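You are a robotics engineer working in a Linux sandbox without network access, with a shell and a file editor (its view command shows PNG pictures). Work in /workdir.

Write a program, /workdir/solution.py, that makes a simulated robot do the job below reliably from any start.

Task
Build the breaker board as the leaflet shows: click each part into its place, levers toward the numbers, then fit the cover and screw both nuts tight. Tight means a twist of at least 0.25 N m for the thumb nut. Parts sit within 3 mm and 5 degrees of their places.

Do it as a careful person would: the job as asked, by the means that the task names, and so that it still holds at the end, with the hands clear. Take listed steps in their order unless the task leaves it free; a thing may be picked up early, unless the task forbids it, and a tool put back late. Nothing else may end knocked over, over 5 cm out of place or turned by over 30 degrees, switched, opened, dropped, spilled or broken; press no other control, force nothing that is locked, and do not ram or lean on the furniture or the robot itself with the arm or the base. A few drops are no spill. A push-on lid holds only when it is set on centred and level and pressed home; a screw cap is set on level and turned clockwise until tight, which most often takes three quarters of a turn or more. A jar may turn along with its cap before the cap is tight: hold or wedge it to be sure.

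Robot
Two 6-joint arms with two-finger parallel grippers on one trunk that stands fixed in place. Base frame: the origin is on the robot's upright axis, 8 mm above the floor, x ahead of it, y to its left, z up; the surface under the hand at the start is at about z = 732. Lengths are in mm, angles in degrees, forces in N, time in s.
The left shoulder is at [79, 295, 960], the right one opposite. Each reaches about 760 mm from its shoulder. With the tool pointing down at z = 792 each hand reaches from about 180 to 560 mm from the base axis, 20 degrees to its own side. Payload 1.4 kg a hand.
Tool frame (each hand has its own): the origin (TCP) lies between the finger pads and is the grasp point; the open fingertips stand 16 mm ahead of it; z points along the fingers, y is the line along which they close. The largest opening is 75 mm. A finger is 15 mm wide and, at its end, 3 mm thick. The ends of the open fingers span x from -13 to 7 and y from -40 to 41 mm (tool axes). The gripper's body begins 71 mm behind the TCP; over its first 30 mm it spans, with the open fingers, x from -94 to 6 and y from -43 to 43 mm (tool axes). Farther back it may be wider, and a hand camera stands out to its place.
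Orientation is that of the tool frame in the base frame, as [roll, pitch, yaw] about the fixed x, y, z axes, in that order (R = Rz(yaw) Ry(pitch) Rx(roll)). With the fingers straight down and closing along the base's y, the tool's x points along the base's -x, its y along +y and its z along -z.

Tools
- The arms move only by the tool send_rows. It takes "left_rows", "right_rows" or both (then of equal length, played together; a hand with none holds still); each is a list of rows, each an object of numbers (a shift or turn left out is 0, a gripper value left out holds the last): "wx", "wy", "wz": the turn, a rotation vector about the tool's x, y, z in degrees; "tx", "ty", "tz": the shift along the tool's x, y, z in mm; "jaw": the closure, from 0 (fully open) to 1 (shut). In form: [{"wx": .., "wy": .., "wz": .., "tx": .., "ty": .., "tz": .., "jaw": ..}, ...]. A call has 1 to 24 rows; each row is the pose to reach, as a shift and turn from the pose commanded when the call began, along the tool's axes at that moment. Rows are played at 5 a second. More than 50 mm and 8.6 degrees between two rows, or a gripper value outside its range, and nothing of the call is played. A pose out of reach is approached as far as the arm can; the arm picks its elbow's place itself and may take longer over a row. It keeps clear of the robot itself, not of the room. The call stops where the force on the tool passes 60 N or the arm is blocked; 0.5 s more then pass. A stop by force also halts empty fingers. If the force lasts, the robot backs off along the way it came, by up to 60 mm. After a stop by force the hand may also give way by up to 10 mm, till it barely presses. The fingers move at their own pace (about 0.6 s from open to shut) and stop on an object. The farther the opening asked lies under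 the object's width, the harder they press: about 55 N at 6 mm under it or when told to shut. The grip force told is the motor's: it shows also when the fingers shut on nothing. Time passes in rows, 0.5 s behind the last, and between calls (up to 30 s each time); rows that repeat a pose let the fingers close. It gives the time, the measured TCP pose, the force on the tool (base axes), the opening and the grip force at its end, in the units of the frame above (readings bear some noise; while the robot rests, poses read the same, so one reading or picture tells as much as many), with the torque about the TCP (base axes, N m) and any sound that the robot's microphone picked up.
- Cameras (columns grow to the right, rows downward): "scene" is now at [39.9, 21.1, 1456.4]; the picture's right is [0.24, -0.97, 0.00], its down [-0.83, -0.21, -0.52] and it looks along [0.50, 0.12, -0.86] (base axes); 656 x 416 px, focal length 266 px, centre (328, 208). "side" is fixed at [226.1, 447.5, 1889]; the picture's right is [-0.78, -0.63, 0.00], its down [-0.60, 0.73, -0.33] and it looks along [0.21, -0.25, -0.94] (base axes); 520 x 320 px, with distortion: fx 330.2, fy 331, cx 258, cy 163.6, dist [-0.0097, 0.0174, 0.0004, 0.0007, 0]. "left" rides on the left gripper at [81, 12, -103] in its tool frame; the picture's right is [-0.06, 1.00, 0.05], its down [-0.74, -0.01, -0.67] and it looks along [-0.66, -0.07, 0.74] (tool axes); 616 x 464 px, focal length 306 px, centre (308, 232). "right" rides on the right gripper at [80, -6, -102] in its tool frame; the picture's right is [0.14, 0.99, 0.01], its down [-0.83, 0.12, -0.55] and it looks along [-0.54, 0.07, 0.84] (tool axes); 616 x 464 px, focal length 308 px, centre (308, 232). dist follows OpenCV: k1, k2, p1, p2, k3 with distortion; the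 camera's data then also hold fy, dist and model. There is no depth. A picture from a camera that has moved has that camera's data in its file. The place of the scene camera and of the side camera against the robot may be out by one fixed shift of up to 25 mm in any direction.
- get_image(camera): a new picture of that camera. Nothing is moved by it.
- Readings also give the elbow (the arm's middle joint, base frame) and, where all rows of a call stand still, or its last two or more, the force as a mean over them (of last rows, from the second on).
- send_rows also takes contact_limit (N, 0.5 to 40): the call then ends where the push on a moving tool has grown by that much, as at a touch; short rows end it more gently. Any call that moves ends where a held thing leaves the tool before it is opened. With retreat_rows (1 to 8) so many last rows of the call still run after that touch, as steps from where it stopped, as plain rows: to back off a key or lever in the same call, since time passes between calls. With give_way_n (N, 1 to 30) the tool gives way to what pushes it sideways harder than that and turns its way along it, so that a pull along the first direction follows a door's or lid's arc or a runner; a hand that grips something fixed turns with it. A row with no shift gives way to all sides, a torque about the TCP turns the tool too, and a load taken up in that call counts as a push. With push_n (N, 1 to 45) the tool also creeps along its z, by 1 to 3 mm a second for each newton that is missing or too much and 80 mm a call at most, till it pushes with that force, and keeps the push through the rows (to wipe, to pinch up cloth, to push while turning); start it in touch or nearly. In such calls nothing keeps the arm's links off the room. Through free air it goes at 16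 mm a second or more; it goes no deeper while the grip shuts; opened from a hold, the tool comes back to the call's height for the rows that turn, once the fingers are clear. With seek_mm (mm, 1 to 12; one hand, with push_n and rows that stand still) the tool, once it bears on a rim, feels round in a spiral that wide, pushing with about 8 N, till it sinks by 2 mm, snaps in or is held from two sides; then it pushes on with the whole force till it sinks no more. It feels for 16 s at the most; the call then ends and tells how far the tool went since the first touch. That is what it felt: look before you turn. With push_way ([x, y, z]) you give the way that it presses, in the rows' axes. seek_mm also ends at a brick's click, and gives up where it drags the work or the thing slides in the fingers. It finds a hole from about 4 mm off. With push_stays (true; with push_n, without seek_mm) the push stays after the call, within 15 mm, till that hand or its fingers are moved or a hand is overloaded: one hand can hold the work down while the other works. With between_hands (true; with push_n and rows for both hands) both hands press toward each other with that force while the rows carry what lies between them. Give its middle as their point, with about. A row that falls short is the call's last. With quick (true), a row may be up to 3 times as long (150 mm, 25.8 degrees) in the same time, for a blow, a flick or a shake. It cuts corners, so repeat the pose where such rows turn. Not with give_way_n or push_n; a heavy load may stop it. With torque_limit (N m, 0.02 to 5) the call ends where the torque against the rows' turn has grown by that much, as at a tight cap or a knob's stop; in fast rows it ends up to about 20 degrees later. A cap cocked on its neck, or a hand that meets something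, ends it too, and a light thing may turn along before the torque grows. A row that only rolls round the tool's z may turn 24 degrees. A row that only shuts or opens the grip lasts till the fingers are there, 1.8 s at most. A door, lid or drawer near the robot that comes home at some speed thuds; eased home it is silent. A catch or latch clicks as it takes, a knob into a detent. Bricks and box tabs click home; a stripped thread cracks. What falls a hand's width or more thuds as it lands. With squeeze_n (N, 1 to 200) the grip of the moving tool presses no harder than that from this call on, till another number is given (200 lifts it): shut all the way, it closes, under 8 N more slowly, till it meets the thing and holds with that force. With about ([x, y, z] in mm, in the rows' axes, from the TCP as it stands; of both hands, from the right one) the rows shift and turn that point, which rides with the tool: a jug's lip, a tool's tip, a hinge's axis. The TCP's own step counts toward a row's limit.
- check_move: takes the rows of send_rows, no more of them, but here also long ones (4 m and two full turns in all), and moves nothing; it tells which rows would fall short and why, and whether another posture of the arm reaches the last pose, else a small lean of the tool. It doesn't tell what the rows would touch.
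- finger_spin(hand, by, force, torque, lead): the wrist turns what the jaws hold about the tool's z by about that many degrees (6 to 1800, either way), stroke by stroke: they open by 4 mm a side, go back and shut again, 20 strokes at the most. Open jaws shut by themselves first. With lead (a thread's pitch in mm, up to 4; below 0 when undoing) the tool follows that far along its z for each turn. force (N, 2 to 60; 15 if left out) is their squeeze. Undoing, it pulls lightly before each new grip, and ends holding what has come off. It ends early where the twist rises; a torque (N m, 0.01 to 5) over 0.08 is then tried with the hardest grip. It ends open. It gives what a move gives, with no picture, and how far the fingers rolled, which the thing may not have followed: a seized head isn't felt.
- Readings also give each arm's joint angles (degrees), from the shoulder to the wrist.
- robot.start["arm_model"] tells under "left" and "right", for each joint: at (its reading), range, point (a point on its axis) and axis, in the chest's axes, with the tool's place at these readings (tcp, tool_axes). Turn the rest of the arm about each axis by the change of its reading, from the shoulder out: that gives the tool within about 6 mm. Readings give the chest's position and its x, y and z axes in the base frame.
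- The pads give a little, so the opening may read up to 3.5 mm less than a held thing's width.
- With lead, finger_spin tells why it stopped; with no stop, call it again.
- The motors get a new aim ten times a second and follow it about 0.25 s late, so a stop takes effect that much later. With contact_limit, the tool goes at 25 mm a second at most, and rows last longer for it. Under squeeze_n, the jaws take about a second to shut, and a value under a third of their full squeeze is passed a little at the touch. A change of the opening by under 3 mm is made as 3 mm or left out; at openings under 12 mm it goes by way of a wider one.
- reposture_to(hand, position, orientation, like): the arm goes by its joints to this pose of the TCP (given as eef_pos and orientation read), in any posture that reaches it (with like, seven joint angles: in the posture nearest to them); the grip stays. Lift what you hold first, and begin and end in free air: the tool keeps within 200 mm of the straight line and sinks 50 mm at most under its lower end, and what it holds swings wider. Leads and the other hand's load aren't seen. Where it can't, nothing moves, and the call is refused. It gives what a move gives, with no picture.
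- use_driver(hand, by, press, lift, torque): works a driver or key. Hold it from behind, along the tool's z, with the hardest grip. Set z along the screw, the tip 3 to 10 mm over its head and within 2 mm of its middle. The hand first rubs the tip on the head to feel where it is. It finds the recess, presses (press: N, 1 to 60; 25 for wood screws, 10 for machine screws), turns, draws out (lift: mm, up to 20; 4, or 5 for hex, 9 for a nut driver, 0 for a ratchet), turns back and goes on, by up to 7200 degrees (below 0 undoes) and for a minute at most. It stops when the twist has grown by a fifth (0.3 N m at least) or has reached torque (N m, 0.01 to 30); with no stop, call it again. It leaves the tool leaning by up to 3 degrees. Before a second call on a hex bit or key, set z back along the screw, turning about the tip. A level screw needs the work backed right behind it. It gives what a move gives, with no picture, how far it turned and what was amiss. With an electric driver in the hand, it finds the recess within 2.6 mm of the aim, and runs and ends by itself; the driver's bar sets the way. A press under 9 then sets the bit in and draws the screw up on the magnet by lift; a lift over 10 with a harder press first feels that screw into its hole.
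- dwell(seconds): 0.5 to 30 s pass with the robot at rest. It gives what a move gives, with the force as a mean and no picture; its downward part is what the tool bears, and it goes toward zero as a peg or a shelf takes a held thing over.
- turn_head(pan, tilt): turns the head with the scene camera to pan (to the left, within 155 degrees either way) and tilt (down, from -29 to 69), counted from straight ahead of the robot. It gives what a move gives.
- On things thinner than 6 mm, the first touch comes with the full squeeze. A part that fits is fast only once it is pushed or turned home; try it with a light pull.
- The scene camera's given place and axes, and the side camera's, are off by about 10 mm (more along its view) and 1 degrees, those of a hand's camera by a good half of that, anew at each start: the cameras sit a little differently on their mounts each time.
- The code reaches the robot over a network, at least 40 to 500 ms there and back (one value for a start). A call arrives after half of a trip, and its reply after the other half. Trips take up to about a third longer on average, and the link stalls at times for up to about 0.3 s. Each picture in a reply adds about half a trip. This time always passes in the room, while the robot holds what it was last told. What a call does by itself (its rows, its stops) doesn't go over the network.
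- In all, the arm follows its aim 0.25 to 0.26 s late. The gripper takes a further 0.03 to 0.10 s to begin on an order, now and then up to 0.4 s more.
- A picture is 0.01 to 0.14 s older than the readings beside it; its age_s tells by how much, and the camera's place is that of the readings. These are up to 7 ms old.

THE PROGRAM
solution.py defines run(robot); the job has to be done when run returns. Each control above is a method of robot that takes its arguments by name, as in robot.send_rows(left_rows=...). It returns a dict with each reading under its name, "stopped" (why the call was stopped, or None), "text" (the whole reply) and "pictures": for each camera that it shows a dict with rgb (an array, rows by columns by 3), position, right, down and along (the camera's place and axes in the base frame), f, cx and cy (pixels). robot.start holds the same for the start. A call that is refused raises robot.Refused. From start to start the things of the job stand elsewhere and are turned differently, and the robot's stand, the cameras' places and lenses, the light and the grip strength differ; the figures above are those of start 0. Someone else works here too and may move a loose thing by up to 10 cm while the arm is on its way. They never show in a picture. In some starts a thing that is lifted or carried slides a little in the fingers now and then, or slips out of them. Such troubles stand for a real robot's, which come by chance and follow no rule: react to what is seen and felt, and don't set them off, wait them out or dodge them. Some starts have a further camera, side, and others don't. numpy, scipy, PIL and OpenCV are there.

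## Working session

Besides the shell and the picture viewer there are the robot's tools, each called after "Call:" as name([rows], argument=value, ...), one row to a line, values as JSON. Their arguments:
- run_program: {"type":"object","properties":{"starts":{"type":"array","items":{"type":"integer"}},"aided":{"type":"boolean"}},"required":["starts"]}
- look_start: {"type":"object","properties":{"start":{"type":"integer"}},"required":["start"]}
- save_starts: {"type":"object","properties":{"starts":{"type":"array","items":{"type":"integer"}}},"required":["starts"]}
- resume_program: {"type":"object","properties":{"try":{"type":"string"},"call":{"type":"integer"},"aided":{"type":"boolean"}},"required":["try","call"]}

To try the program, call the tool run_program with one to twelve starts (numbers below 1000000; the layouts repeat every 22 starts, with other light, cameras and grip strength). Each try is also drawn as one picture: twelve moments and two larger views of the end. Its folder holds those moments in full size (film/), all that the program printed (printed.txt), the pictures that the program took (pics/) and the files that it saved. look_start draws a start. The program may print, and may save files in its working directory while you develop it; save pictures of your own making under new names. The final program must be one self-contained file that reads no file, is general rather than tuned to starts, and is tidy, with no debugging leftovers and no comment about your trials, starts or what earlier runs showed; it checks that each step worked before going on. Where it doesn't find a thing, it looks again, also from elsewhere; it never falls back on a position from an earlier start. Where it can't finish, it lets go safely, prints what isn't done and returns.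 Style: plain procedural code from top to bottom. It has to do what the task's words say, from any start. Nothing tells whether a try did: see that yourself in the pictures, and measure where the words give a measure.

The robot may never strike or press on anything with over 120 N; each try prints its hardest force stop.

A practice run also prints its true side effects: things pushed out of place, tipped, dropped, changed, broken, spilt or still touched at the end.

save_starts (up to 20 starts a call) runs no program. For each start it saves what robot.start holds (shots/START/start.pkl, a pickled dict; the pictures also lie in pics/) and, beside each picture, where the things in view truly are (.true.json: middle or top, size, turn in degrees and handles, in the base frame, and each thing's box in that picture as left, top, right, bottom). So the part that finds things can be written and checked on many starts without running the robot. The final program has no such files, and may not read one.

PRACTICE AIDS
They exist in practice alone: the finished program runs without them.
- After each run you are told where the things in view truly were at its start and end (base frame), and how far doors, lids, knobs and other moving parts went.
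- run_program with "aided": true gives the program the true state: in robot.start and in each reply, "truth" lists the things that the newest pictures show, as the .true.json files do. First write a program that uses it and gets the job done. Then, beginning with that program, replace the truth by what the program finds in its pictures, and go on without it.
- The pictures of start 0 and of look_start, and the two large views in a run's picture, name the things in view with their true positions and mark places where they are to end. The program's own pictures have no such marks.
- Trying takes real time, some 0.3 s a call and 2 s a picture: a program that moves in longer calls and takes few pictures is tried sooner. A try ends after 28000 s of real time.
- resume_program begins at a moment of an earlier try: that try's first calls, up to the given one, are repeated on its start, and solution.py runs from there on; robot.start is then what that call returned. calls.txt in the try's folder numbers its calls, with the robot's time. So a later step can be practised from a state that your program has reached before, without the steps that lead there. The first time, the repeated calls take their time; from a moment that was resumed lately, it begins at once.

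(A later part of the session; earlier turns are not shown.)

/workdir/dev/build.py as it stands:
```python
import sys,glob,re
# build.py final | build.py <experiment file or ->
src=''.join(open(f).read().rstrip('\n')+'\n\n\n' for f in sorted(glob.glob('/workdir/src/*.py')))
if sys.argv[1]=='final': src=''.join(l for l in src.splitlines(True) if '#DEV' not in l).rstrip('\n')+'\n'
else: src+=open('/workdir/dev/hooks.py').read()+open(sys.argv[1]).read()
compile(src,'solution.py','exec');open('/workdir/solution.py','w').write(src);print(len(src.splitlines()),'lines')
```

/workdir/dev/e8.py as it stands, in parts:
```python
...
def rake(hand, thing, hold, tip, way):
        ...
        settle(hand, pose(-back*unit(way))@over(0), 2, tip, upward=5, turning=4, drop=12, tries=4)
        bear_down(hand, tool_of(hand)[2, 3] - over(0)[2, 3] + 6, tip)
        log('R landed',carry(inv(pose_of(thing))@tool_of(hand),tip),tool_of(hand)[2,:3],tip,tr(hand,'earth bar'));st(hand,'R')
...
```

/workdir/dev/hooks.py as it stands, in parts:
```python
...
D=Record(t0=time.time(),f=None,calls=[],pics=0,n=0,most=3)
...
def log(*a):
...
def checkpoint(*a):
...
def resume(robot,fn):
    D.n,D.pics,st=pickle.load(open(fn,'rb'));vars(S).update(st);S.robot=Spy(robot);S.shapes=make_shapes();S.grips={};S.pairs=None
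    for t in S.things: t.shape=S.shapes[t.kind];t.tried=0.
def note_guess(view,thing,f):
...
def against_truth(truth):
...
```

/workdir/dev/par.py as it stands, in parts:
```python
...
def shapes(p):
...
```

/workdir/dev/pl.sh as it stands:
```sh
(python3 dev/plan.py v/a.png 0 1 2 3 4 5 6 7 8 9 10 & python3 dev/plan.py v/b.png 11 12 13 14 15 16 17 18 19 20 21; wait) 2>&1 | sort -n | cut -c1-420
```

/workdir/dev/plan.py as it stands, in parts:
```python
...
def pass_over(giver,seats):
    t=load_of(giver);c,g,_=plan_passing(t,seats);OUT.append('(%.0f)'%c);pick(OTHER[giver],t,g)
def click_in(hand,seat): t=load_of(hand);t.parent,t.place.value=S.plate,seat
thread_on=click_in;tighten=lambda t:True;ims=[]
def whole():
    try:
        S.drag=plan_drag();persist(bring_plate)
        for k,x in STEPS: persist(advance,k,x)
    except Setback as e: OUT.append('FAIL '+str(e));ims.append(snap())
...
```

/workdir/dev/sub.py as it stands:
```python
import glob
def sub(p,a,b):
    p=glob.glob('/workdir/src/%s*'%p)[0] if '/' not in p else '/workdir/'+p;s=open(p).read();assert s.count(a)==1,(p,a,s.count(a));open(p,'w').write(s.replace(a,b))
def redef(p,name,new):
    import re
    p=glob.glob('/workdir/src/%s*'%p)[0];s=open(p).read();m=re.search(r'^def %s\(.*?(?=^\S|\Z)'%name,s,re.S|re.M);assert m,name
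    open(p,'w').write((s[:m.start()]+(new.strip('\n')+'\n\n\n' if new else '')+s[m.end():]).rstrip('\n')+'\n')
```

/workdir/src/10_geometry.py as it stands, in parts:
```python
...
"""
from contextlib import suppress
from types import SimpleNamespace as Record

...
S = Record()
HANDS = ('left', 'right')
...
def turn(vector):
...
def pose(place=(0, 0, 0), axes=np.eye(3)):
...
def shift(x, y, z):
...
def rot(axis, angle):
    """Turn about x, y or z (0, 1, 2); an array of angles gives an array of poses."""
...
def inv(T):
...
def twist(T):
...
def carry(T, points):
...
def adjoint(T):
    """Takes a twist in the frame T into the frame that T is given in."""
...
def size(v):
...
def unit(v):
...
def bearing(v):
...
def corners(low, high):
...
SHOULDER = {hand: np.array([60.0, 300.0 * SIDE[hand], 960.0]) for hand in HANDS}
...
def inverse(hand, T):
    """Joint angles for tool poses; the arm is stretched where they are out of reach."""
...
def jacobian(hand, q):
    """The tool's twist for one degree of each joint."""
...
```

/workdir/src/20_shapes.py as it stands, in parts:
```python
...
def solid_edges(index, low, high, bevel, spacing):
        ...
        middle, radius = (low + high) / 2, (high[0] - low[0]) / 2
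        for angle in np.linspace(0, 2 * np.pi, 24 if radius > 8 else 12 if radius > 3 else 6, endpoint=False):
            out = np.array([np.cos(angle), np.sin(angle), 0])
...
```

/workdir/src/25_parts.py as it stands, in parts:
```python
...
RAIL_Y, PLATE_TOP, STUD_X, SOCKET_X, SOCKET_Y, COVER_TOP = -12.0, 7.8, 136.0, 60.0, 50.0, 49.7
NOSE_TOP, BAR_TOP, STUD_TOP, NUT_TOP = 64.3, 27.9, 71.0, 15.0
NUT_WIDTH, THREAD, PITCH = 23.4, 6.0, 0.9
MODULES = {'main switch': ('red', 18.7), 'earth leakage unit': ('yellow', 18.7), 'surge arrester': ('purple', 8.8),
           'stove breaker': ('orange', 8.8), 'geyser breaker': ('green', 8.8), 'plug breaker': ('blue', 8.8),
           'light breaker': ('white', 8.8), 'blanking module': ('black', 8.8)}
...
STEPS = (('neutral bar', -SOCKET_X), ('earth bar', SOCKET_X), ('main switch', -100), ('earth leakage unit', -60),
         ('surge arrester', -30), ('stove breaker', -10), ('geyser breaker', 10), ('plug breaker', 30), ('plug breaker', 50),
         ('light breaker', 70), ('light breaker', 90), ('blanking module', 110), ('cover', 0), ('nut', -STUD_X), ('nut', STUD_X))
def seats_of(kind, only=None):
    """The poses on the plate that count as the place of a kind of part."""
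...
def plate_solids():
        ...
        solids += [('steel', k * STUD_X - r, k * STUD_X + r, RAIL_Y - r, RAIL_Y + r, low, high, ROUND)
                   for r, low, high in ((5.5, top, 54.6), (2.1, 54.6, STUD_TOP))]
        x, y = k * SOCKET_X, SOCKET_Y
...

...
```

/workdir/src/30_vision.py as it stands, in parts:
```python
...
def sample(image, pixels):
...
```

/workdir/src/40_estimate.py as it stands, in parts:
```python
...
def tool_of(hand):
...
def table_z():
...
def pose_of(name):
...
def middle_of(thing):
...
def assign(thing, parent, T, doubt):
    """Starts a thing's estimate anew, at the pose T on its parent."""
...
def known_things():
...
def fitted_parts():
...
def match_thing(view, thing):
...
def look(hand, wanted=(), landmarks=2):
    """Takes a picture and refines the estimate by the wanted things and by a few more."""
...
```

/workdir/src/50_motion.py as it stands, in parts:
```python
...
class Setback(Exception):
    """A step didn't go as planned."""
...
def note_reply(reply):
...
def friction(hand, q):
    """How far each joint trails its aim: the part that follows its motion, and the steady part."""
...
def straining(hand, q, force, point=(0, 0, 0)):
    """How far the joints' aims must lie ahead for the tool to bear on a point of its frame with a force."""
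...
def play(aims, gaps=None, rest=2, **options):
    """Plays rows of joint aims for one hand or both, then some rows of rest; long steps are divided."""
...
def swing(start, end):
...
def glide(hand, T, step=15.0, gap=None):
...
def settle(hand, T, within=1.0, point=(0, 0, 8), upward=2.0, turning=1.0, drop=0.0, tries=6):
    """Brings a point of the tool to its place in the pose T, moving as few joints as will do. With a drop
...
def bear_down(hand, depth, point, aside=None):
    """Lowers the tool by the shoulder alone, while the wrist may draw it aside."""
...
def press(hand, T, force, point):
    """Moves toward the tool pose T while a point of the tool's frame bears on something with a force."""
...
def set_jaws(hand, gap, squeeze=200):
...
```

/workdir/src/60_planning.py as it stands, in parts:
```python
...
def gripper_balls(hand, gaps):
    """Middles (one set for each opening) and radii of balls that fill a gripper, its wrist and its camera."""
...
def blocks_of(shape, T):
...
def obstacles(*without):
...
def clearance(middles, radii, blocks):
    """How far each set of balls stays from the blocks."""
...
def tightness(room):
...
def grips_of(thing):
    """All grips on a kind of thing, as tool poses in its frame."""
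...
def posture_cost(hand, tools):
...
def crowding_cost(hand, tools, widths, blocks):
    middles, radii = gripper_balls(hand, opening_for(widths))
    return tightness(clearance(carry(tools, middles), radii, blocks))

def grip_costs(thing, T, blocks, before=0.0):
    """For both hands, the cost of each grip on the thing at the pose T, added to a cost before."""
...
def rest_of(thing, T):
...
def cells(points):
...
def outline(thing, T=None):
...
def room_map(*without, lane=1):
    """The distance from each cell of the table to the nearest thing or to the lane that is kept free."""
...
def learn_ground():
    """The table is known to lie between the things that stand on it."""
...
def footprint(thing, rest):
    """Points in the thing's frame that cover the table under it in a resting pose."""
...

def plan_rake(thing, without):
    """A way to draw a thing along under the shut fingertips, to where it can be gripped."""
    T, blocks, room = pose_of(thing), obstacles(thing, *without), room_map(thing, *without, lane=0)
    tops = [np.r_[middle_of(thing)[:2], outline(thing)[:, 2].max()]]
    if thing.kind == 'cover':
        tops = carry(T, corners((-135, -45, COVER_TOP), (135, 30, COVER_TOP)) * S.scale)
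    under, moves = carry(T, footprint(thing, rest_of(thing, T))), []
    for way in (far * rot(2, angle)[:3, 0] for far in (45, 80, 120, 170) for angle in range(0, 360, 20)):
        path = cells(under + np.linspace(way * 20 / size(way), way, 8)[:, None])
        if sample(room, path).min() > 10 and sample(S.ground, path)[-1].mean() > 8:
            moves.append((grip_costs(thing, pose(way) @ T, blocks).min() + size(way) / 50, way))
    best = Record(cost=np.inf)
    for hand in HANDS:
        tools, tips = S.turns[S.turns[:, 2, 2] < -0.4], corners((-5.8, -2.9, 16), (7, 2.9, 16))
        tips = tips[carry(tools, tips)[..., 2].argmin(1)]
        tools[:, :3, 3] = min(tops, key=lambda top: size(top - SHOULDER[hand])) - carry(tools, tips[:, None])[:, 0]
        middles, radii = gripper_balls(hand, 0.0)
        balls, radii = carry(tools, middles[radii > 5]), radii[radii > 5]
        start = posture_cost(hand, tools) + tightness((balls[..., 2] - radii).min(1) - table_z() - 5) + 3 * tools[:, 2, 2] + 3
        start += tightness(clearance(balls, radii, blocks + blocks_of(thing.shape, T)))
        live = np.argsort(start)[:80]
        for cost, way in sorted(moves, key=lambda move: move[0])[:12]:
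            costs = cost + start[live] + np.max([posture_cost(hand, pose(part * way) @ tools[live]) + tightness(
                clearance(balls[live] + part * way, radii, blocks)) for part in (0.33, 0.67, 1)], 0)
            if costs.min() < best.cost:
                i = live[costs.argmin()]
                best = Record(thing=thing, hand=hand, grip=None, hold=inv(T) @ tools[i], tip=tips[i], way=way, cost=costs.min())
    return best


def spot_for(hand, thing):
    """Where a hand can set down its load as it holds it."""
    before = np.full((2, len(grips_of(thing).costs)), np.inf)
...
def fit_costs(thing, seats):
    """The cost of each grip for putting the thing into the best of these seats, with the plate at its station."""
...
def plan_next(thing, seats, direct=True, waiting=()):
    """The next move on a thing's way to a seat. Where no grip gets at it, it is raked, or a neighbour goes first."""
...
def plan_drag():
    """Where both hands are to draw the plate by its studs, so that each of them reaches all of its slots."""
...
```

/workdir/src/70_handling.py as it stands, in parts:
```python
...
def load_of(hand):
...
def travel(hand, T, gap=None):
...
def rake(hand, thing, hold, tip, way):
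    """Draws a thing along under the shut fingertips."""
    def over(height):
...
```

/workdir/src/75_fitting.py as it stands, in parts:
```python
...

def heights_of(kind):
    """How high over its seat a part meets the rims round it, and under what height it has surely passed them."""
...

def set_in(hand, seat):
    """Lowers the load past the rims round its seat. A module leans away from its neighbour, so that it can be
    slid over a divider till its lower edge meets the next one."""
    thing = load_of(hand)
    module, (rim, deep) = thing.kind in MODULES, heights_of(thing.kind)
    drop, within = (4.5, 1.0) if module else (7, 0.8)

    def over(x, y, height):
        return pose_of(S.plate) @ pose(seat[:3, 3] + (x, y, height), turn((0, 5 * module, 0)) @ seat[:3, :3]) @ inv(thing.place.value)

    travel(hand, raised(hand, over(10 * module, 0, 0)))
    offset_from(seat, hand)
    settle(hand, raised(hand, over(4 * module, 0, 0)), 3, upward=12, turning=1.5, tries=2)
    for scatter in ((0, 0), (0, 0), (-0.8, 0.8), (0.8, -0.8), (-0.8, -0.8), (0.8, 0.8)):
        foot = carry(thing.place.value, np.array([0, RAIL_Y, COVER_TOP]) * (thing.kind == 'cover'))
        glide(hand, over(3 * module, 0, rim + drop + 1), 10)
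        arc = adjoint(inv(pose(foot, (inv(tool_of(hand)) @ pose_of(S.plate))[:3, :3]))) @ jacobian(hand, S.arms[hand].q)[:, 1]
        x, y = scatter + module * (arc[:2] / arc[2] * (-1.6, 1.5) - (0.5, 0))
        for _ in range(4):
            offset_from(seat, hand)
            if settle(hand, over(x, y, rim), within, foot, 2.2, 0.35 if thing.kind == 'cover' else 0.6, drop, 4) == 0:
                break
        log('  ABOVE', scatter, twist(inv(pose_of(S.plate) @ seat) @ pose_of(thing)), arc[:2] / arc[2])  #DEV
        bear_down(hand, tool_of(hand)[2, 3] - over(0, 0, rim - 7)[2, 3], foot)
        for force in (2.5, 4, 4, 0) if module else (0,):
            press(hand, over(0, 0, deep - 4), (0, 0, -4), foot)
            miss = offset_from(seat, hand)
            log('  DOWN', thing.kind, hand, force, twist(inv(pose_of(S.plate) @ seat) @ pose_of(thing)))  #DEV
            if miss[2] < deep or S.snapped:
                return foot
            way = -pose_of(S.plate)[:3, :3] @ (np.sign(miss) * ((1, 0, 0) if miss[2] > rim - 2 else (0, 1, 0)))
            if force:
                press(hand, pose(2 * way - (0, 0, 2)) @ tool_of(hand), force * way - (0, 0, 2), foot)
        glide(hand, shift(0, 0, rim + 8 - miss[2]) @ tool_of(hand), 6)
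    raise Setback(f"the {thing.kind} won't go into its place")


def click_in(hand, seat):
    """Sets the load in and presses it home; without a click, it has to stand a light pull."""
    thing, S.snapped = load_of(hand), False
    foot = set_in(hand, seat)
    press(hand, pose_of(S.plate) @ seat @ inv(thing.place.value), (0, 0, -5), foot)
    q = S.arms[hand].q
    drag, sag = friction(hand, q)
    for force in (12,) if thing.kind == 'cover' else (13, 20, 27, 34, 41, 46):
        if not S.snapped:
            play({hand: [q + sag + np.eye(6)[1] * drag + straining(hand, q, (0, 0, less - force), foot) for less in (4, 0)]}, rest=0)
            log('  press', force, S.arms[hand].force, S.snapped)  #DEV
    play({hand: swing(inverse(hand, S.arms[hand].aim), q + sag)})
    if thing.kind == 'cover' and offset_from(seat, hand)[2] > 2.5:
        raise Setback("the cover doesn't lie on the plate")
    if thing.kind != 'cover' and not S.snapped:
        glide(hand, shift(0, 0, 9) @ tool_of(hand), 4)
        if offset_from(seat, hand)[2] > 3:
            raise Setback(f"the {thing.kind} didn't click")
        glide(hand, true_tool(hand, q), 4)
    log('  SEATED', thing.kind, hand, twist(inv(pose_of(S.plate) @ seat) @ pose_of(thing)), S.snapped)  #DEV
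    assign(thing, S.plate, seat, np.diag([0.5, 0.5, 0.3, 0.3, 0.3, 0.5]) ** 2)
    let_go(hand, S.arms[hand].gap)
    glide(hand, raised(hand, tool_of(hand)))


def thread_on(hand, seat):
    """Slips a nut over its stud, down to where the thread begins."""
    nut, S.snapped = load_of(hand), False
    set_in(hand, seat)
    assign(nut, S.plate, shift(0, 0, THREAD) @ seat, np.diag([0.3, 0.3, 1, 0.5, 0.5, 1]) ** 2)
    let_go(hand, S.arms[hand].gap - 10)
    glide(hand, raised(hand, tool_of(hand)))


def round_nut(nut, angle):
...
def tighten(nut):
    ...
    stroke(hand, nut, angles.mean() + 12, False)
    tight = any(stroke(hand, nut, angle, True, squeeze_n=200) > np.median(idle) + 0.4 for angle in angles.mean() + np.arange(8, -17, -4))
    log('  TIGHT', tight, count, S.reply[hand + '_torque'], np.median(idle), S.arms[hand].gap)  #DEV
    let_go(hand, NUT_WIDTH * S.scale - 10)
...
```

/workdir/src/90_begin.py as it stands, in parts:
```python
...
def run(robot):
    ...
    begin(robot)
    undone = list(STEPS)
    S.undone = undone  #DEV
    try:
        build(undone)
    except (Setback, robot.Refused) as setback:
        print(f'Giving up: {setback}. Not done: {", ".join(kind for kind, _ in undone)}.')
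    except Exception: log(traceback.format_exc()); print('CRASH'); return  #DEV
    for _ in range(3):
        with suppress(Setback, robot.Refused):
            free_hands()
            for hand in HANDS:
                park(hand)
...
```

```bash
cd /workdir && grep -n STUD_TOP src/* | cut -c1-120; cat > /tmp/e.py <<'E'
exec(open('/workdir/dev/sub.py').read())
sub('20','12 if radius > 3 else','12 if radius > 2.7 else')
sub('25','(2.1, 54.6, STUD_TOP)','(2.9, 54.6, STUD_TOP)')
sub('25','27.9, 71.0, 15.0','27.9, 70.4, 15.0')
redef('60','plan_rake','''
def plan_rake(thing, without):
    """A way to draw a thing along with the shut fingertips on its far edge, to where it can be gripped."""
    T, blocks, room = pose_of(thing), obstacles(thing, *without), room_map(thing, *without, lane=0)
    under, moves = carry(T, footprint(thing, rest_of(thing, T))), []
    for way in (far * rot(2, angle)[:3, 0] for far in (45, 80, 120, 170) for angle in range(0, 360, 20)):
        path = cells(under + np.linspace(way * 20 / size(way), way, 8)[:, None])
        if sample(room, path).min() > 10 and sample(S.ground, path)[-1].mean() > 8:
            moves.append((grip_costs(thing, pose(way) @ T, blocks).min() + size(way) / 50, way))
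    tools, ends = S.turns[S.turns[:, 2, 2] < -0.4], corners((-5.8, -2.9, 16), (7, 2.9, 16))
    shares = np.exp(-carry(tools, ends)[..., 2] / 2.5)
    tips, best = shares @ ends / shares.sum(1, keepdims=True), Record(cost=np.inf)
    for hand, (cost, way) in product(HANDS, sorted(moves, key=lambda move: move[0])[:16]):
        reach = 1 / np.abs(T[:3, :3].T @ unit(way) / (thing.shape.box[-1] - thing.shape.middle) / S.scale).max()
        place = middle_of(thing) - unit(way) * (3 + (NUT_WIDTH * S.scale / 2 if thing.kind == 'nut' else reach))
        place[2] = outline(thing)[:, 2].max()
        if thing.kind == 'cover':
            place = min(carry(T, corners((-120, -45, COVER_TOP), (120, 30, COVER_TOP)) * S.scale), key=lambda top: size(top - SHOULDER[hand]))
        placed = pose(place) @ tools @ pose(-tips)
        costs = cost + 3 + 3 * tools[:, 2, 2] + 8 * np.cross(tools[:, :3, 2], unit(way))[:, 2] ** 2
        costs += np.max([posture_cost(hand, pose(part * way) @ placed) for part in (0, 0.5, 1)], 0)
        live = np.argsort(costs)[:150]
        middles, radii = gripper_balls(hand, 0.0)
        balls, radii = carry(placed[live], middles[radii > 5]), radii[radii > 5]
        costs = (costs[live] + tightness((balls[..., 2] - radii).min(1) - table_z() - 5)
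                 + tightness(clearance(balls, radii, blocks_of(thing.shape, T)) + 3)
                 + np.max([tightness(clearance(balls + part * way, radii, blocks)) for part in (0, 0.33, 0.67, 1)], 0))
        if costs.min() < best.cost:
            i = live[costs.argmin()]
            best = Record(thing=thing, hand=hand, grip=None, hold=inv(T) @ placed[i], tip=tips[i], way=way, cost=costs.min())
    return best
''')
sub('70','"""Draws a thing along under the shut fingertips."""','"""Draws a thing along with the shut fingertips."""')
sub('70','''    bear_down(hand, tool_of(hand)[2, 3] - over(0)[2, 3] + 6, tip)''','''    bear_down(hand, tool_of(hand)[2, 3] - over(0)[2, 3] + 8, tip)''')
redef('75','set_in','''
def set_in(hand, seat):
    """Lowers the load past the rims round its seat. A module leans away from its neighbour, so that it can be
    slid over a divider till its lower edge meets the next one. Further attempts spread along the line of sight."""
    thing = load_of(hand)
    module, (rim, deep) = thing.kind in MODULES, heights_of(thing.kind)
    drop, within = (4.5, 1.0) if module else (7, 0.8)

    def over(x, y, height):
        return pose_of(S.plate) @ pose(seat[:3, 3] + (x, y, height), turn((0, 5 * module, 0)) @ seat[:3, :3]) @ inv(thing.place.value)

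    travel(hand, raised(hand, over(10 * module, 0, 0)))
    offset_from(seat, hand)
    settle(hand, raised(hand, over(4 * module, 0, 0)), 3, upward=12, turning=1.5, tries=2)
    sight_line = rot(2, bearing((inv(pose_of(S.plate)) @ tool_of(hand))[:3, 0]))[:2, :2]
    for scatter in SCATTER[:None if thing.kind == 'nut' else 6] @ sight_line.T:
        foot = carry(thing.place.value, np.array([0, RAIL_Y, COVER_TOP]) * (thing.kind == 'cover'))
        glide(hand, over(3 * module, 0, rim + drop + 1), 10)
        arc = adjoint(inv(pose(foot, (inv(tool_of(hand)) @ pose_of(S.plate))[:3, :3]))) @ jacobian(hand, S.arms[hand].q)[:, 1]
        x, y = scatter + module * (arc[:2] / arc[2] * (-1.6, 1.5) - (0.5, 0))
        for _ in range(4):
            offset_from(seat, hand)
            if settle(hand, over(x, y, rim), within, foot, 2.2, 0.35 if thing.kind == 'cover' else 0.6, drop, 4) == 0:
                break
        log('  ABOVE', scatter, offset(seat, thing), arc[:2] / arc[2])  #DEV
        bear_down(hand, tool_of(hand)[2, 3] - over(0, 0, rim - 7)[2, 3], foot)
        for force in (2.5, 4, 4, 0) if module else (0,):
            press(hand, over(*scatter * (not module), deep - 4), (0, 0, -4), foot)
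            miss = offset_from(seat, hand)
            log('  DOWN', thing.kind, hand, force, offset(seat, thing))  #DEV
            if miss[2] < deep and size(miss[:2]) < 6 or S.snapped:
                return foot
            way = -pose_of(S.plate)[:3, :3] @ (np.sign(miss) * ((1, 0, 0) if miss[2] > rim - 2 else (0, 1, 0)))
            if force:
                press(hand, pose(2 * way - (0, 0, 2)) @ tool_of(hand), force * way - (0, 0, 2), foot)
        glide(hand, shift(0, 0, rim + 8 - miss[2]) @ tool_of(hand), 6)
    raise Setback(f"the {thing.kind} won't go into its place")


def push(hand, forces, foot):
    """Pushes down harder and harder till a snap is heard, then eases off."""
    q = S.arms[hand].q
    drag, sag = friction(hand, q)
    for force in forces:
        if not S.snapped:
            play({hand: [q + sag + np.eye(6)[1] * drag + straining(hand, q, (0, 0, less - force), foot) for less in (4, 0)]}, rest=0)
            log('  press', force, S.arms[hand].force, S.snapped)  #DEV
    play({hand: swing(inverse(hand, S.arms[hand].aim), q + sag)})


def missing_parts(view):
    watch_board(view, closely=False)
    fits = [(part, match_thing(view, part)) for part in fitted_parts()]
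    return [part for part, fit in fits if fit and fit.count > 25 and fit.match < 0.3]


def check_board(hand):
    """Makes sure that the parts in sight have stayed in their places."""
    for part in missing_parts(look(hand, landmarks=0)):
        log('MISSING?', part.kind)  #DEV
        if part in missing_parts(view_of(hand, middle_of(part)[:2], 300)):
            S.doubted.append(part)
            raise Setback(f"the {part.kind} isn't in its place")
''')
redef('75','click_in','''
def click_in(hand, seat):
    """Sets the load in and presses it home; without a click, it has to stand a light pull. The fingers may catch
    on a module's neighbour, so the hardest pushes go to its shoulders, with the grip eased."""
    thing, S.snapped = load_of(hand), False
    foot = set_in(hand, seat)
    press(hand, pose_of(S.plate) @ seat @ inv(thing.place.value), (0, 0, -5), foot)
    home = tool_of(hand)
    push(hand, (12,) if thing.kind == 'cover' else PUSHES[:3] if thing.kind in MODULES else PUSHES, foot)
    if thing.kind in MODULES and not S.snapped:
        log('EASED')  #DEV
        set_jaws(hand, S.arms[hand].gap + 5)
        press(hand, shift(0, 0, -7) @ home, (0, 0, -4), foot)
        push(hand, PUSHES, foot)
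        if not S.snapped:
            glide(hand, shift(0, 0, 2) @ home, 4)
            set_jaws(hand, 0)
    if thing.kind == 'cover' and offset_from(seat, hand)[2] > 2.5:
        raise Setback("the cover doesn't lie on the plate")
    if thing.kind != 'cover' and not S.snapped:
        glide(hand, shift(0, 0, 9) @ tool_of(hand), 4)
        if offset_from(seat, hand)[2] > 3:
            raise Setback(f"the {thing.kind} didn't click")
        glide(hand, home, 4)
    log('  SEATED', thing.kind, hand, offset(seat, thing), S.snapped)  #DEV
    assign(thing, S.plate, seat, np.diag([0.8, 0.6, 0.3, 0.3, 0.3, 0.5]) ** 2)
    thing.fast = True
    let_go(hand, grips_of(thing).widths[thing.grip])
    glide(hand, raised(hand, tool_of(hand)))
    check_board(hand)
''')
sub('75','''def heights_of(kind):''','''SCATTER = np.array([(0, 0), (-1, 0.3), (1, -0.3), (0, 0), (-0.4, -1.2), (0.4, 1.2), (-2.2, -0.4), (2.2, 0.4),
                    (-1.8, 1.3), (1.8, -1.3), (-3.4, 0.4), (3.4, -0.4), (-2, -1.8), (2, 1.8)])
PUSHES = (13, 20, 27, 34, 41, 46)


def heights_of(kind):''')
sub('75','''    nut, S.snapped = load_of(hand), False
    set_in(hand, seat)
''','''    nut, S.snapped = load_of(hand), False
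    set_in(hand, seat)
    nut.fast = False
''')
sub('75','''    tight = any(stroke(''','''    nut.fast = any(stroke(''')
sub('75',"log('  TIGHT', tight,","log('  TIGHT', nut.fast,")
sub('75',"    return tight","    return nut.fast")
redef('80','advance','''
def part_at(kind, x):
    return next((part for part in fitted_parts() if part.kind == kind and abs(part.place.value[0, 3] - x * S.scale) < 9), None)


def steps_left():
    return [step for step in STEPS if not getattr(part_at(*step), 'fast', False)]


def advance():
    """Does the next thing that brings a part to its place; tells whether it is there. Either nut may go first."""
    checkpoint(*steps_left()[:1])  #DEV
    for part in fitted_parts():
        if not part.fast:
            return tighten(part)
    if not steps_left():
        return True
    S.station, (kind, x) = pose_of(S.plate), steps_left()[0]
    seats = [seat for step in (steps_left() if kind == 'nut' else [(kind, x)]) for seat in seats_of(*step)]
    loose = [thing for thing in known_things() if thing.kind == kind and thing.parent is not S.plate]
    plan = min((plan_next(thing, seats) for thing in loose), key=lambda plan: plan.cost)
    if not carry_out(plan):
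        return False
    thing = plan.thing
    if grips_of(thing).uses[thing.grip] == 'pass':
        pass_over(thing.parent, seats)
    seat = min(seats, key=lambda seat: fit_costs(thing, [seat])[HANDS.index(thing.parent), thing.grip])
    (thread_on if kind == 'nut' else click_in)(thing.parent, seat)
    return kind != 'nut'
''')
redef('90','build','''
def build():
    """Works through the leaflet; a part that has come off again is fitted anew."""
    persist(find_all)
    against_truth(S.robot.start.get('truth'))  #DEV
    learn_ground()
    S.drag = plan_drag()
    persist(bring_plate)
    for _ in range(2 * len(STEPS)):
        if steps_left():
            persist(advance)
''')
sub('90','''    undone = list(STEPS)
    S.undone = undone  #DEV
    try:
        build(undone)
    except (Setback, robot.Refused) as setback:
        print(f'Giving up: {setback}. Not done: {", ".join(kind for kind, _ in undone)}.')
    except Exception: log(traceback.format_exc()); print('CRASH'); return  #DEV
''','''    try:
        build()
    except (Setback, robot.Refused) as setback:
        print(f'Giving up: {setback}.')
    except Exception: log(traceback.format_exc()); print('CRASH'); return  #DEV
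    print(f'Not done: {", ".join(kind for kind, _ in steps_left())}.' if steps_left() else 'The board is built.')
''')
sub('10','from contextlib import suppress','from contextlib import suppress\nfrom itertools import product')
sub('dev/plan.py','t.parent,t.place.value=S.plate,seat','t.parent,t.place.value,t.fast=S.plate,seat,True')
sub('dev/plan.py','for k,x in STEPS: persist(advance,k,x)','for k,x in STEPS: persist(advance)')
open('/workdir/dev/hooks.py','a').write('''def offset(seat,thing):
    T=inv(pose_of(S.plate))@pose_of(thing);return np.r_[(T-seat)[:3,3],seat[:3,:3]@twist(inv(seat)@T)[3:]]
''')
sub('dev/hooks.py','t.shape=S.shapes[t.kind];t.tried=0.',"t.shape=S.shapes[t.kind];t.tried=0.;t.fast=getattr(t,'fast',t.kind!='nut')")
E
python3 /tmp/e.py; cat > dev/res.sh <<'E'
#!/bin/bash
# res.sh rundir call [extra python]: builds a solution that resumes the whole job from that checkpoint (D.until = steps left to stop at)
cat > /tmp/res.py <<P
D.most=4
def begin(robot): resume(robot.r,'/workdir/runs/$1/cp$2.pkl');note_reply(robot.start)
def build():
    if S.lane.any() or size((pose_of(S.plate)-S.drag.path[-1])[:2,3])>25 and not fitted_parts(): persist(bring_plate)
    while len(steps_left())>D.until: persist(advance)
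D.until=0
$3
P
python3 dev/build.py /tmp/res.py
E
sed -n 1,50p src/10_geometry.py | grep -v '^$' | sed -n 8,40p
```

```text
src/25_parts.py:4:NOSE_TOP, BAR_TOP, STUD_TOP, NUT_TOP = 64.3, 27.9, 71.0, 15.0
src/25_parts.py:32:                   for r, low, high in ((5.5, top, 54.6), (2.1, 54.6, STUD_TOP))]
import cv2
import numpy as np
from scipy.spatial.distance import cdist
from scipy.spatial.transform import Rotation
S = Record()
HANDS = ('left', 'right')
OTHER = {'left': 'right', 'right': 'left'}
SIDE = {'left': 1, 'right': -1}
# ---------------------------------------------------------------- poses
def turn(vector):
    return cv2.Rodrigues(np.radians(np.asarray(vector, float)))[0]
def pose(place=(0, 0, 0), axes=np.eye(3)):
    T = np.eye(4)
    T[:3, :3], T[:3, 3] = axes, place
    return T
def shift(x, y, z):
    return pose((x, y, z))
def rot(axis, angle):
    """Turn about x, y or z (0, 1, 2); an array of angles gives an array of poses."""
    angle = np.radians(angle)
    i, j = (axis + 1) % 3, (axis + 2) % 3
    T = np.zeros(np.shape(angle) + (4, 4))
    T[..., axis, axis] = T[..., 3, 3] = 1
    T[..., i, i] = T[..., j, j] = np.cos(angle)
    T[..., j, i] = np.sin(angle)
    T[..., i, j] = -T[..., j, i]
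    return T
def inv(T):
    return np.linalg.inv(T)
```

```bash
cd /workdir && cat > /tmp/e.py <<'E'
exec(open('/workdir/dev/sub.py').read())
sub('60',"        placed = pose(place) @ tools @ pose(-tips)\n","        placed = tools.copy()\n        placed[:, :3, 3] = place - carry(tools, tips[:, None])[:, 0]\n")
sub('75','''    let_go(hand, S.arms[hand].gap - 10)
    glide(hand, raised(hand, tool_of(hand)))
''','''    let_go(hand, S.arms[hand].gap - 10)
    glide(hand, raised(hand, tool_of(hand)))
    check_board(hand)
''')
sub('75',"np.diag([0.3, 0.3, 1, 0.5, 0.5, 1])","np.diag([0.5, 0.5, 2, 0.5, 0.5, 1])")
sub('75','''    glide(hand, raised(hand, tool_of(hand)))
    return nut.fast''','''    glide(hand, raised(hand, tool_of(hand)))
    check_board(hand)
    return nut.fast''')
sub('75',"""    return [part for part, fit in fits""","""    log('  BOARD', ['%s %.2f/%d' % (p.kind[:3], f.match, f.count) for p, f in fits if f and f.count > 15])  #DEV
    return [part for part, fit in fits""")
E
python3 /tmp/e.py; (python3 dev/plan.py /tmp/a.png 0 7 9 10 & python3 dev/plan.py /tmp/b.png 15 17 19; wait) 2>&1| sort -n | cut -c1-420; sed -n '/^def discover/,$p' src/45_finding.py
```

```text
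0: nut>l15:8 plur>l38:12 neul>l22:24 |PLATE [355.  50.] -80 | neul!l15:12 (8) earb!r8:17 (14) maiw>l30:12 earl>r45:12 gey >r60:17 ligb>r60:18 blan>l0:20 blan>l45:13 cov>l52:21 nut~r66:19 nut!r30:16 19s
7: blan>r23:24 neul>r0:22 earb~r30:6 earb>l8:24 |PLATE [330.   0.] -100 | neul!r15:17 (18) earb!l0:12 (13) maiw>l0:17 maiw>l45:10 earl>r30:13 gey >r7:10 plur>r30:11 blan>r30:14 cov>l52:27 cov!l0:11 nut!r8:11 nut>l38:19 19s
9: nut>r8:8 neul>l38:23 ligb>l38:12 earb>l22:18 |PLATE [355.   0.] -90 | neul!l8:10 (6) (4) maiw>l45:9 earl>r45:11 sura>r52:15 stob>r38:11 plur>r45:11 blan>l45:31 blan>l38:13 cov>l60:37 nut~r60:10 nut!r30:17 19s
10: neul>r0:23 nut>r23:8 |PLATE [380. -25.] 90 | neul!r0:12 (8) gey >r52:14 earb~r54:18 earb!r45:14 (3) maiw>l8:23 maiw>l30:15 earl>r8:24 earl>r38:13 plur>r52:13 blan>l38:24 blan>l45:11 cov>l52:22 cov!l30:11 21s
15: ligb>l8:9 nut>l15:10 neul>r0:20 |PLATE [330.  25.] -100 | (5) earb!r15:12 (11) maiw~r60:12 maiw>r30:30 maiw>r30:12 earl>l38:11 plur>r0:9 plur>r23:10 blan>l45:13 cov~l54:9 cov>l45:18 17s
17: nut>r8:9 maiw>r0:35 |PLATE [355.  25.] -90 | neul!l15:17 (15) earb!r15:22 (19) maiw>r38:14 earl>l38:14 gey >r8:10 ligb>r45:11 blan>l38:29 blan>l45:13 cov>l30:18 nut~l54:9 nut>l45:21 23s
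19: earb>l15:20 blan>l23:19 neul>r15:24 |PLATE [355.   0.] -90 | neul!r30:10 (5) earb!l8:10 (6) maiw>l30:12 earl>r38:26 earl>l45:11 sura>l30:10 gey >r38:15 ligb>r15:9 ligb>r38:11 cov>l52:19 nut~r54:8 nut!r23:16 22s
def discover(views, thing, least=1.0, leaning=False):
    """Searches pictures for a thing whose place isn't known; tells whether it is found."""
    def gain(paint):
        rival = np.maximum(likeness(view, 0), 0.45) if paint else 0.3
        return cv2.blur((likeness(view, paint) - rival) * unexplained(view, paint), (3, 3)) * (1 if paint in PLAIN else 2)

    best, source = Record(worth=0.0), None
    lines = sorted((line for view in views for line in sight_lines(view, thing.kind)), key=lambda line: -line[0])
    for tried, (_, view, ray) in enumerate(lines[:12 if least > 1 else 40]):
        if best.worth < 1.22 - 0.04 * min(tried, 3):
            revisit(view)
            for score, T in guesses(view, thing.kind, ray, {paint: gain(paint) for paint in {0, *thing.shape.paint}}):
                for fit in fit_guess(view, thing, T, leaning) if score > 0 else ():
                    if fit.worth > best.worth:
                        best, source = fit, view
    note_guess(source, thing, best)  #DEV
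    if best.worth < least - 0.05 * (thing.kind == 'nut'):
        return False
    revisit(source)
    T = inv(pose_of('table')) @ camera_of(source) @ best.T
    T = T if leaning else laid(thing, T)
    assign(thing, 'table', T, level_doubt(thing, T, 200, 60, *((30, 30) if leaning else ())))
    source.fits.append((thing, best))
    learn_fit(seen_from(source, thing), best, 0.25)
    for view in views:
        if view is not source and in_sight(view, inv(camera_of(view)) @ pose_of(thing), thing.shape):
            revisit(view)
            fit = match_thing(view, thing)
            if convincing(fit) and fit.match > 0.7 + 0.008 * fit.strain and fit.count > 45:
                view.fits.append((thing, fit))
                learn_fit(seen_from(view, thing), fit, 0.25)
    return True


def solve_afresh(views):
    """Works the whole estimate out again from the first pictures at once, which undoes early errors."""
    for _ in range(3):
        weight, pull = np.zeros_like(S.doubt), np.zeros(len(S.doubt))
        for item in S.unknowns:
            off = twist(inv(item.value) @ item.first) if item.value.ndim == 2 else item.first - item.value
            weight[item.at, item.at], pull[item.at] = item.doubts ** -2.0, off / item.doubts ** 2
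        for thing in known_things():
            thing.place.value, pull[thing.place.at] = laid(thing, thing.place.value), 0
            weight[np.ix_(thing.place.at, thing.place.at)] = inv(level_doubt(thing, thing.place.value, 200, 60, 0.3, 0.15))
        for view in views:
            revisit(view)
            drift, H, g = S.arms[view.hand].drift, np.zeros_like(weight), np.zeros_like(pull)
            drift.value, pull[drift.at] = np.eye(4), 0
            for thing, fit in view.fits:
                T, slopes = seen_from(view, thing)
                miss = twist(inv(T) @ pose(fit.T[:3, 3] * (1 if thing in HANDS else S.scale / fit.scale), fit.T[:3, :3]))
                slack = FIT_FLOOR + (slopes[:, drift.at] * DRIFT ** 2) @ slopes[:, drift.at].T
                strain = miss @ np.linalg.solve(4 * np.eye(6) + fit.H @ slack, fit.H @ miss)
                soften = inv(4 * np.eye(6) + fit.H @ FIT_FLOOR) / (1 + (strain / 25) ** 2)
                H, g = H + slopes.T @ soften @ fit.H @ slopes, g + slopes.T @ soften @ (fit.H @ miss + fit.g)
            share = H[:, drift.at] @ inv(H[np.ix_(drift.at, drift.at)] + np.diag(DRIFT ** -2))
            rest = ~np.isin(np.arange(len(pull)), drift.at)
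            weight += (H - share @ H[drift.at]) * np.outer(rest, rest)
            pull += (g - share @ g[drift.at]) * rest
        S.doubt = inv(weight)
        amend(S.doubt @ pull)
```

```bash
cd /workdir && echo "D.most=3" > dev/full.py && python3 dev/build.py dev/full.py && python3 -m pyflakes solution.py 2>/dev/null | head
```

```text
2362 lines
```

Call:
run_program(starts=[44,59,53,54], aided=true)

```text
start 44: the program did not end by itself; ended at 111 s after 48 calls; force stops 0; side effects: none; picture: runs/029_start44/film.png
truly, at the start (base frame, mm): breaker board back plate middle [649.0, 168.0, 768.0], turned -113.0 degrees; breaker board cover middle [671.0, 523.0, 767.0], turned -78.0 degrees; main switch middle [309.0, 524.0, 751.0], turned 109.0 degrees; earth leakage unit middle [390.0, -365.0, 751.0], turned -120.0 degrees; surge arrester middle [449.0, 469.0, 769.0], turned 78.0 degrees; stove circuit breaker middle [519.0, -126.0, 769.0], turned -123.0 degrees; geyser circuit breaker middle [685.0, -30.0, 769.0], turned -68.0 degrees; plug circuit breaker middle [475.0, -285.0, 769.0], turned -104.0 degrees; plug circuit breaker middle [493.0, -18.0, 769.0], turned 44.0 degrees; light circuit breaker middle [512.0, 393.0, 769.0], turned -76.0 degrees; light circuit breaker middle [733.0, -229.0, 769.0], turned -55.0 degrees; blanking module middle [375.0, 337.0, 741.0], turned 19.0 degrees; neutral bar middle [518.0, 300.0, 738.0], turned -141.0 degrees; earth bar middle [513.0, -216.0, 738.0], turned 7.0 degrees; thumb nut middle [748.0, -64.0, 739.0], turned -169.0 degrees; thumb nut middle [465.0, 230.0, 739.0], turned -37.0 degrees
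truly, at the end (base frame, mm): breaker board back plate middle [649.0, 168.0, 768.0], turned -113.0 degrees; breaker board cover middle [671.0, 523.0, 767.0], turned -78.0 degrees; main switch middle [309.0, 524.0, 751.0], turned 109.0 degrees; earth leakage unit middle [390.0, -365.0, 751.0], turned -120.0 degrees; surge arrester middle [449.0, 469.0, 769.0], turned 78.0 degrees; stove circuit breaker middle [519.0, -126.0, 769.0], turned -123.0 degrees; geyser circuit breaker middle [685.0, -30.0, 769.0], turned -68.0 degrees; plug circuit breaker middle [475.0, -285.0, 769.0], turned -104.0 degrees; plug circuit breaker middle [493.0, -18.0, 769.0], turned 44.0 degrees; light circuit breaker middle [512.0, 393.0, 769.0], turned -76.0 degrees; light circuit breaker middle [733.0, -229.0, 769.0], turned -55.0 degrees; blanking module middle [375.0, 337.0, 741.0], turned 19.0 degrees; neutral bar middle [518.0, 300.0, 738.0], turned -141.0 degrees; earth bar middle [513.0, -216.0, 738.0], turned 7.0 degrees; thumb nut middle [748.0, -64.0, 739.0], turned -169.0 degrees; thumb nut middle [465.0, 230.0, 739.0], turned -37.0 degrees

start 59: the program ran to its end; ended at 2070 s after 1428 calls; force stops 0; side effects: none; picture: runs/029_start59/film.png
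truly, at the start (base frame, mm): breaker board back plate middle [557.0, -38.0, 771.0], turned -89.0 degrees; breaker board cover middle [824.0, 353.0, 769.0], turned 68.0 degrees; main switch middle [675.0, -434.0, 755.0], turned -28.0 degrees; earth leakage unit middle [333.0, 439.0, 755.0], turned -130.0 degrees; surge arrester middle [509.0, -431.0, 772.0], turned -106.0 degrees; stove circuit breaker middle [526.0, 259.0, 772.0], turned -121.0 degrees; geyser circuit breaker middle [421.0, -461.0, 772.0], turned 57.0 degrees; plug circuit breaker middle [480.0, -241.0, 772.0], turned 57.0 degrees; plug circuit breaker middle [399.0, -329.0, 772.0], turned 43.0 degrees; light circuit breaker middle [382.0, 143.0, 772.0], turned -72.0 degrees; light circuit breaker middle [541.0, -305.0, 772.0], turned 97.0 degrees; blanking module middle [589.0, 410.0, 745.0], turned 175.0 degrees; neutral bar middle [424.0, -79.0, 742.0], turned -98.0 degrees; earth bar middle [239.0, -234.0, 742.0], turned -35.0 degrees; thumb nut middle [364.0, -191.0, 744.0], turned -123.0 degrees; thumb nut middle [426.0, 17.0, 744.0], turned -20.0 degrees
truly, at the end (base frame, mm): breaker board back plate middle [351.0, 18.0, 771.0], turned -83.0 degrees; breaker board cover middle [824.0, 353.0, 769.0], turned 68.0 degrees; main switch middle [327.0, 111.0, 779.0], turned -83.0 degrees; earth leakage unit middle [332.0, 73.0, 779.0], turned -83.0 degrees; surge arrester middle [335.0, 45.0, 780.0], turned -83.0 degrees; stove circuit breaker middle [338.0, 26.0, 779.0], turned -83.0 degrees; geyser circuit breaker middle [341.0, 7.0, 779.0], turned -83.0 degrees; plug circuit breaker middle [343.0, -12.0, 779.0], turned -83.0 degrees; plug circuit breaker middle [346.0, -31.0, 779.0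], turned -83.0 degrees; light circuit breaker middle [348.0, -50.0, 779.0], turned -83.0 degrees; light circuit breaker middle [351.0, -69.0, 780.0], turned -83.0 degrees; blanking module middle [589.0, 410.0, 745.0], turned 175.0 degrees; neutral bar middle [391.0, 81.0, 756.0], turned 97.0 degrees; earth bar middle [406.0, -33.0, 756.0], turned 97.0 degrees; thumb nut middle [303.0, -309.0, 744.0], turned 170.0 degrees; thumb nut middle [347.0, 330.0, 744.0], turned 77.0 degrees
Giving up: can't find the light breaker.
Not done: light breaker, blanking module, cover, nut, nut.

start 53: the program did not end by itself; ended at 436 s after 191 calls; force stops 0; side effects: none; picture: runs/029_start53/film.png
truly, at the start (base frame, mm): breaker board back plate middle [545.0, -39.0, 779.0], turned -90.0 degrees; breaker board cover middle [812.0, 286.0, 777.0], turned 166.0 degrees; main switch middle [382.0, 387.0, 761.0], turned 127.0 degrees; earth leakage unit middle [379.0, -351.0, 761.0], turned 122.0 degrees; surge arrester middle [671.0, -449.0, 780.0], turned 81.0 degrees; stove circuit breaker middle [558.0, -391.0, 780.0], turned -102.0 degrees; geyser circuit breaker middle [521.0, 302.0, 780.0], turned 84.0 degrees; plug circuit breaker middle [509.0, -244.0, 780.0], turned -107.0 degrees; plug circuit breaker middle [528.0, -562.0, 780.0], turned -85.0 degrees; light circuit breaker middle [524.0, 161.0, 780.0], turned -86.0 degrees; light circuit breaker middle [500.0, -477.0, 780.0], turned -100.0 degrees; blanking module middle [652.0, 464.0, 750.0], turned -28.0 degrees; neutral bar middle [394.0, -146.0, 747.0], turned -25.0 degrees; earth bar middle [377.0, 26.0, 747.0], turned 7.0 degrees; thumb nut middle [654.0, -661.0, 749.0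], turned -175.0 degrees; thumb nut middle [293.0, -117.0, 749.0], turned -36.0 degrees
truly, at the end (base frame, mm): breaker board back plate middle [545.0, -39.0, 779.0], turned -90.0 degrees; breaker board cover middle [812.0, 286.0, 777.0], turned 166.0 degrees; main switch middle [382.0, 387.0, 761.0], turned 127.0 degrees; earth leakage unit middle [379.0, -351.0, 761.0], turned 122.0 degrees; surge arrester middle [671.0, -449.0, 780.0], turned 81.0 degrees; stove circuit breaker middle [558.0, -391.0, 780.0], turned -102.0 degrees; geyser circuit breaker middle [521.0, 302.0, 780.0], turned 84.0 degrees; plug circuit breaker middle [509.0, -244.0, 780.0], turned -107.0 degrees; plug circuit breaker middle [528.0, -562.0, 780.0], turned -85.0 degrees; light circuit breaker middle [524.0, 161.0, 780.0], turned -86.0 degrees; light circuit breaker middle [500.0, -477.0, 780.0], turned -100.0 degrees; blanking module middle [652.0, 464.0, 750.0], turned -28.0 degrees; neutral bar middle [394.0, -146.0, 747.0], turned -25.0 degrees; earth bar middle [377.0, 26.0, 747.0], turned 7.0 degrees; thumb nut middle [654.0, -661.0, 749.0], turned -175.0 degrees; thumb nut middle [293.0, -117.0, 749.0], turned -36.0 degrees

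start 54: the program ran to its end; ended at 2226 s after 1288 calls; force stops 0; side effects: none; picture: runs/029_start54/film.png
truly, at the start (base frame, mm): breaker board back plate middle [591.0, -31.0, 769.0], turned 82.0 degrees; breaker board cover middle [701.0, 321.0, 767.0], turned -98.0 degrees; main switch middle [450.0, 315.0, 752.0], turned -53.0 degrees; earth leakage unit middle [354.0, -299.0, 752.0], turned -80.0 degrees; surge arrester middle [381.0, -473.0, 770.0], turned -99.0 degrees; stove circuit breaker middle [479.0, -358.0, 770.0], turned 65.0 degrees; geyser circuit breaker middle [653.0, -311.0, 770.0], turned -121.0 degrees; plug circuit breaker middle [643.0, -246.0, 770.0], turned 73.0 degrees; plug circuit breaker middle [505.0, -443.0, 770.0], turned 77.0 degrees; light circuit breaker middle [566.0, 321.0, 770.0], turned -126.0 degrees; light circuit breaker middle [503.0, 221.0, 770.0], turned 82.0 degrees; blanking module middle [497.0, 521.0, 742.0], turned -53.0 degrees; neutral bar middle [348.0, -94.0, 739.0], turned 168.0 degrees; earth bar middle [738.0, -383.0, 739.0], turned -120.0 degrees; thumb nut middle [417.0, 180.0, 741.0], turned -3.0 degrees; thumb nut middle [481.0, -212.0, 741.0], turned -35.0 degrees
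truly, at the end (base frame, mm): breaker board back plate middle [384.0, -26.0, 769.0], turned 89.0 degrees; breaker board cover middle [701.0, 321.0, 767.0], turned -98.0 degrees; main switch middle [395.0, -126.0, 778.0], turned 90.0 degrees; earth leakage unit middle [395.0, -86.0, 778.0], turned 89.0 degrees; surge arrester middle [396.0, -56.0, 778.0], turned 89.0 degrees; stove circuit breaker middle [396.0, -36.0, 778.0], turned 89.0 degrees; geyser circuit breaker middle [396.0, -16.0, 778.0], turned 89.0 degrees; plug circuit breaker middle [397.0, 24.0, 778.0], turned 89.0 degrees; plug circuit breaker middle [397.0, 4.0, 778.0], turned 89.0 degrees; light circuit breaker middle [397.0, 65.0, 778.0], turned 90.0 degrees; light circuit breaker middle [449.0, 325.0, 770.0], turned -141.0 degrees; blanking module middle [497.0, 521.0, 742.0], turned -53.0 degrees; neutral bar middle [333.0, -85.0, 753.0], turned 89.0 degrees; earth bar middle [335.0, 35.0, 753.0], turned 89.0 degrees; thumb nut middle [400.0, 229.0, 741.0], turned 145.0 degrees; thumb nut middle [452.0, -270.0, 741.0], turned -123.0 degrees
Giving up: the light breaker won't go into its place.
Not done: light breaker, blanking module, cover, nut, nut.
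```

```bash
cd /workdir; python3 dev/sm.py 029; for s in 44 53; do cat runs/029_start$s/printed.txt | tail -5; tail -3 runs/029_start$s/log.txt | cut -c1-200; done; free -m; df -h . | tail -1
```

```text
== 029_start44 111/177 
== 029_start53 432/473 <<can't find the nut @49>> <<can't find the nut @106>> <<can't find the nut @163>>
== 029_start54 2221/2558 121s err 6.3 max 11.1 scale 1.009/1.007 z 731.5/733 []  nut>l7:9@49 neul>r0:22@75 nut>r22:8@100 neul!r0:12@157 <<the neutral bar isn't where it was @162>> neul!r7:15@174 a. ok gey >r45:14@234 earb~r54:18@262 earb!r15:19@276 a. ok maiw>l7:24@334 maiw>l45:15@361 maiw!l30:5@389 a. ok earl>r7:23@440 earl>r45:13@467 <<the earth leakage unit isn't where it was @495>> earl!r0:1@508 a.. ok sura!r15:2@545 a. ok stob!r15:3@589 a.. ok gey !r15:3@632 a. ok plur!r15:5@680 a. ok plur>r45:13@725 plur!r23:3@751 a.. ok ligb!l15:3@796 a. ok ligb!l22:5@856 a. <<the light breaker didn't click @905>> ligb!l15:4@922 a. <<the light breaker didn't click @968>> ligb!l0:3@986 a. ok <<the light breaker isn't in its place @1035>> ligb!l15:3@1063 a.... a.... a.... a.... a.... a.... <<the light breaker won't go into its place @1269>>
== 029_start59 2032/2440 99s err 13.1 max 31.7 scale 0.969/0.960 z 731.1/737 ['cover 32mm 2deg']  nut>r7:8@48 ligb>l7:9@74 plur>r15:11@98 nut>l15:9@126 neul>r22:26@152 neul!r30:9@212 a. a. ok earb!r15:12@302 a. ok maiw~r50:11@375 maiw>r30:31@393 maiw>r38:14@417 CUT(right joints allow a turn about the tool's z of: [10.0, -230.0] | stop) <<a move was cut short @431>> maiw>l38:15@441 CUT(left joints allow a turn about the tool's z of: [100.0, -140.0] | stop) <<a move was cut short @460>> maiw>r0:24@472 maiw>r38:14@499 maiw!l0:0@526 a.. ok earl>l38:16@570 earl!l8:1@598 CUT(left joints allow a turn about the tool's z of: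 [210.0, -30.0] | stopp) <<a move was cut short @613>> earl>l30:12@623 earl!l7:1@649 a.... ok sura!r15:5@702 a... <<the surge arrester didn't click @752>> sura!r15:4@770 a. ok stob!l0:5@820 a. ok gey !r8:3@871 a. ok plur!r15:2@923 a.... a. <<the plug breaker didn't click @996>> plur!r0:3@1013 a. ok plur>r0:9@1054 plur!r15:2@1081 a. <<the plug breaker didn't click @1136>> plur!r0:3@1153 a. ok ligb!l23:3@1196 a.... ok ligb!r15:5@1244 a. <<the light breaker didn't click @1295>> CUT(right joints allow a turn about the tool's z of: [180.0, -60.0] | stop) <<a move was cut short @1301>> <<can't find the light breaker @1364>> <<can't find the light breaker @1420>>
[48 111/165]     guess 24 geyser breaker w1.24 m0.82 p0.87 sh1.00 n180
[48 111/177]     guess 24 light breaker w0.75 m0.55 p0.65 sh1.00 n162
[48 111/177]     guess 24 blanking module w1.26 m0.92 p0.96 sh1.00 n97
[189 432/473]     fit 81 plug breaker OK m0.89 n200 s0.7 [ 0.1 -0.  -0.9 -0.  -0.1  0.1]
[189 432/473]     fit 81 stove breaker OK m0.74 n117 s0.0 [-0.   0.  -0.1  0.   0.   0. ]
[189 432/473]     fit 81 plug breaker OK m0.87 n196 s0.1 [-0.1  0.2  0.1 -0.  -0.   0. ]
               total        used        free      shared  buff/cache   available
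Mem:            3983         373        2834          13        1010        3610
Swap:              0           0           0
/dev/vda        252G  8.7G   73G  11% /
```

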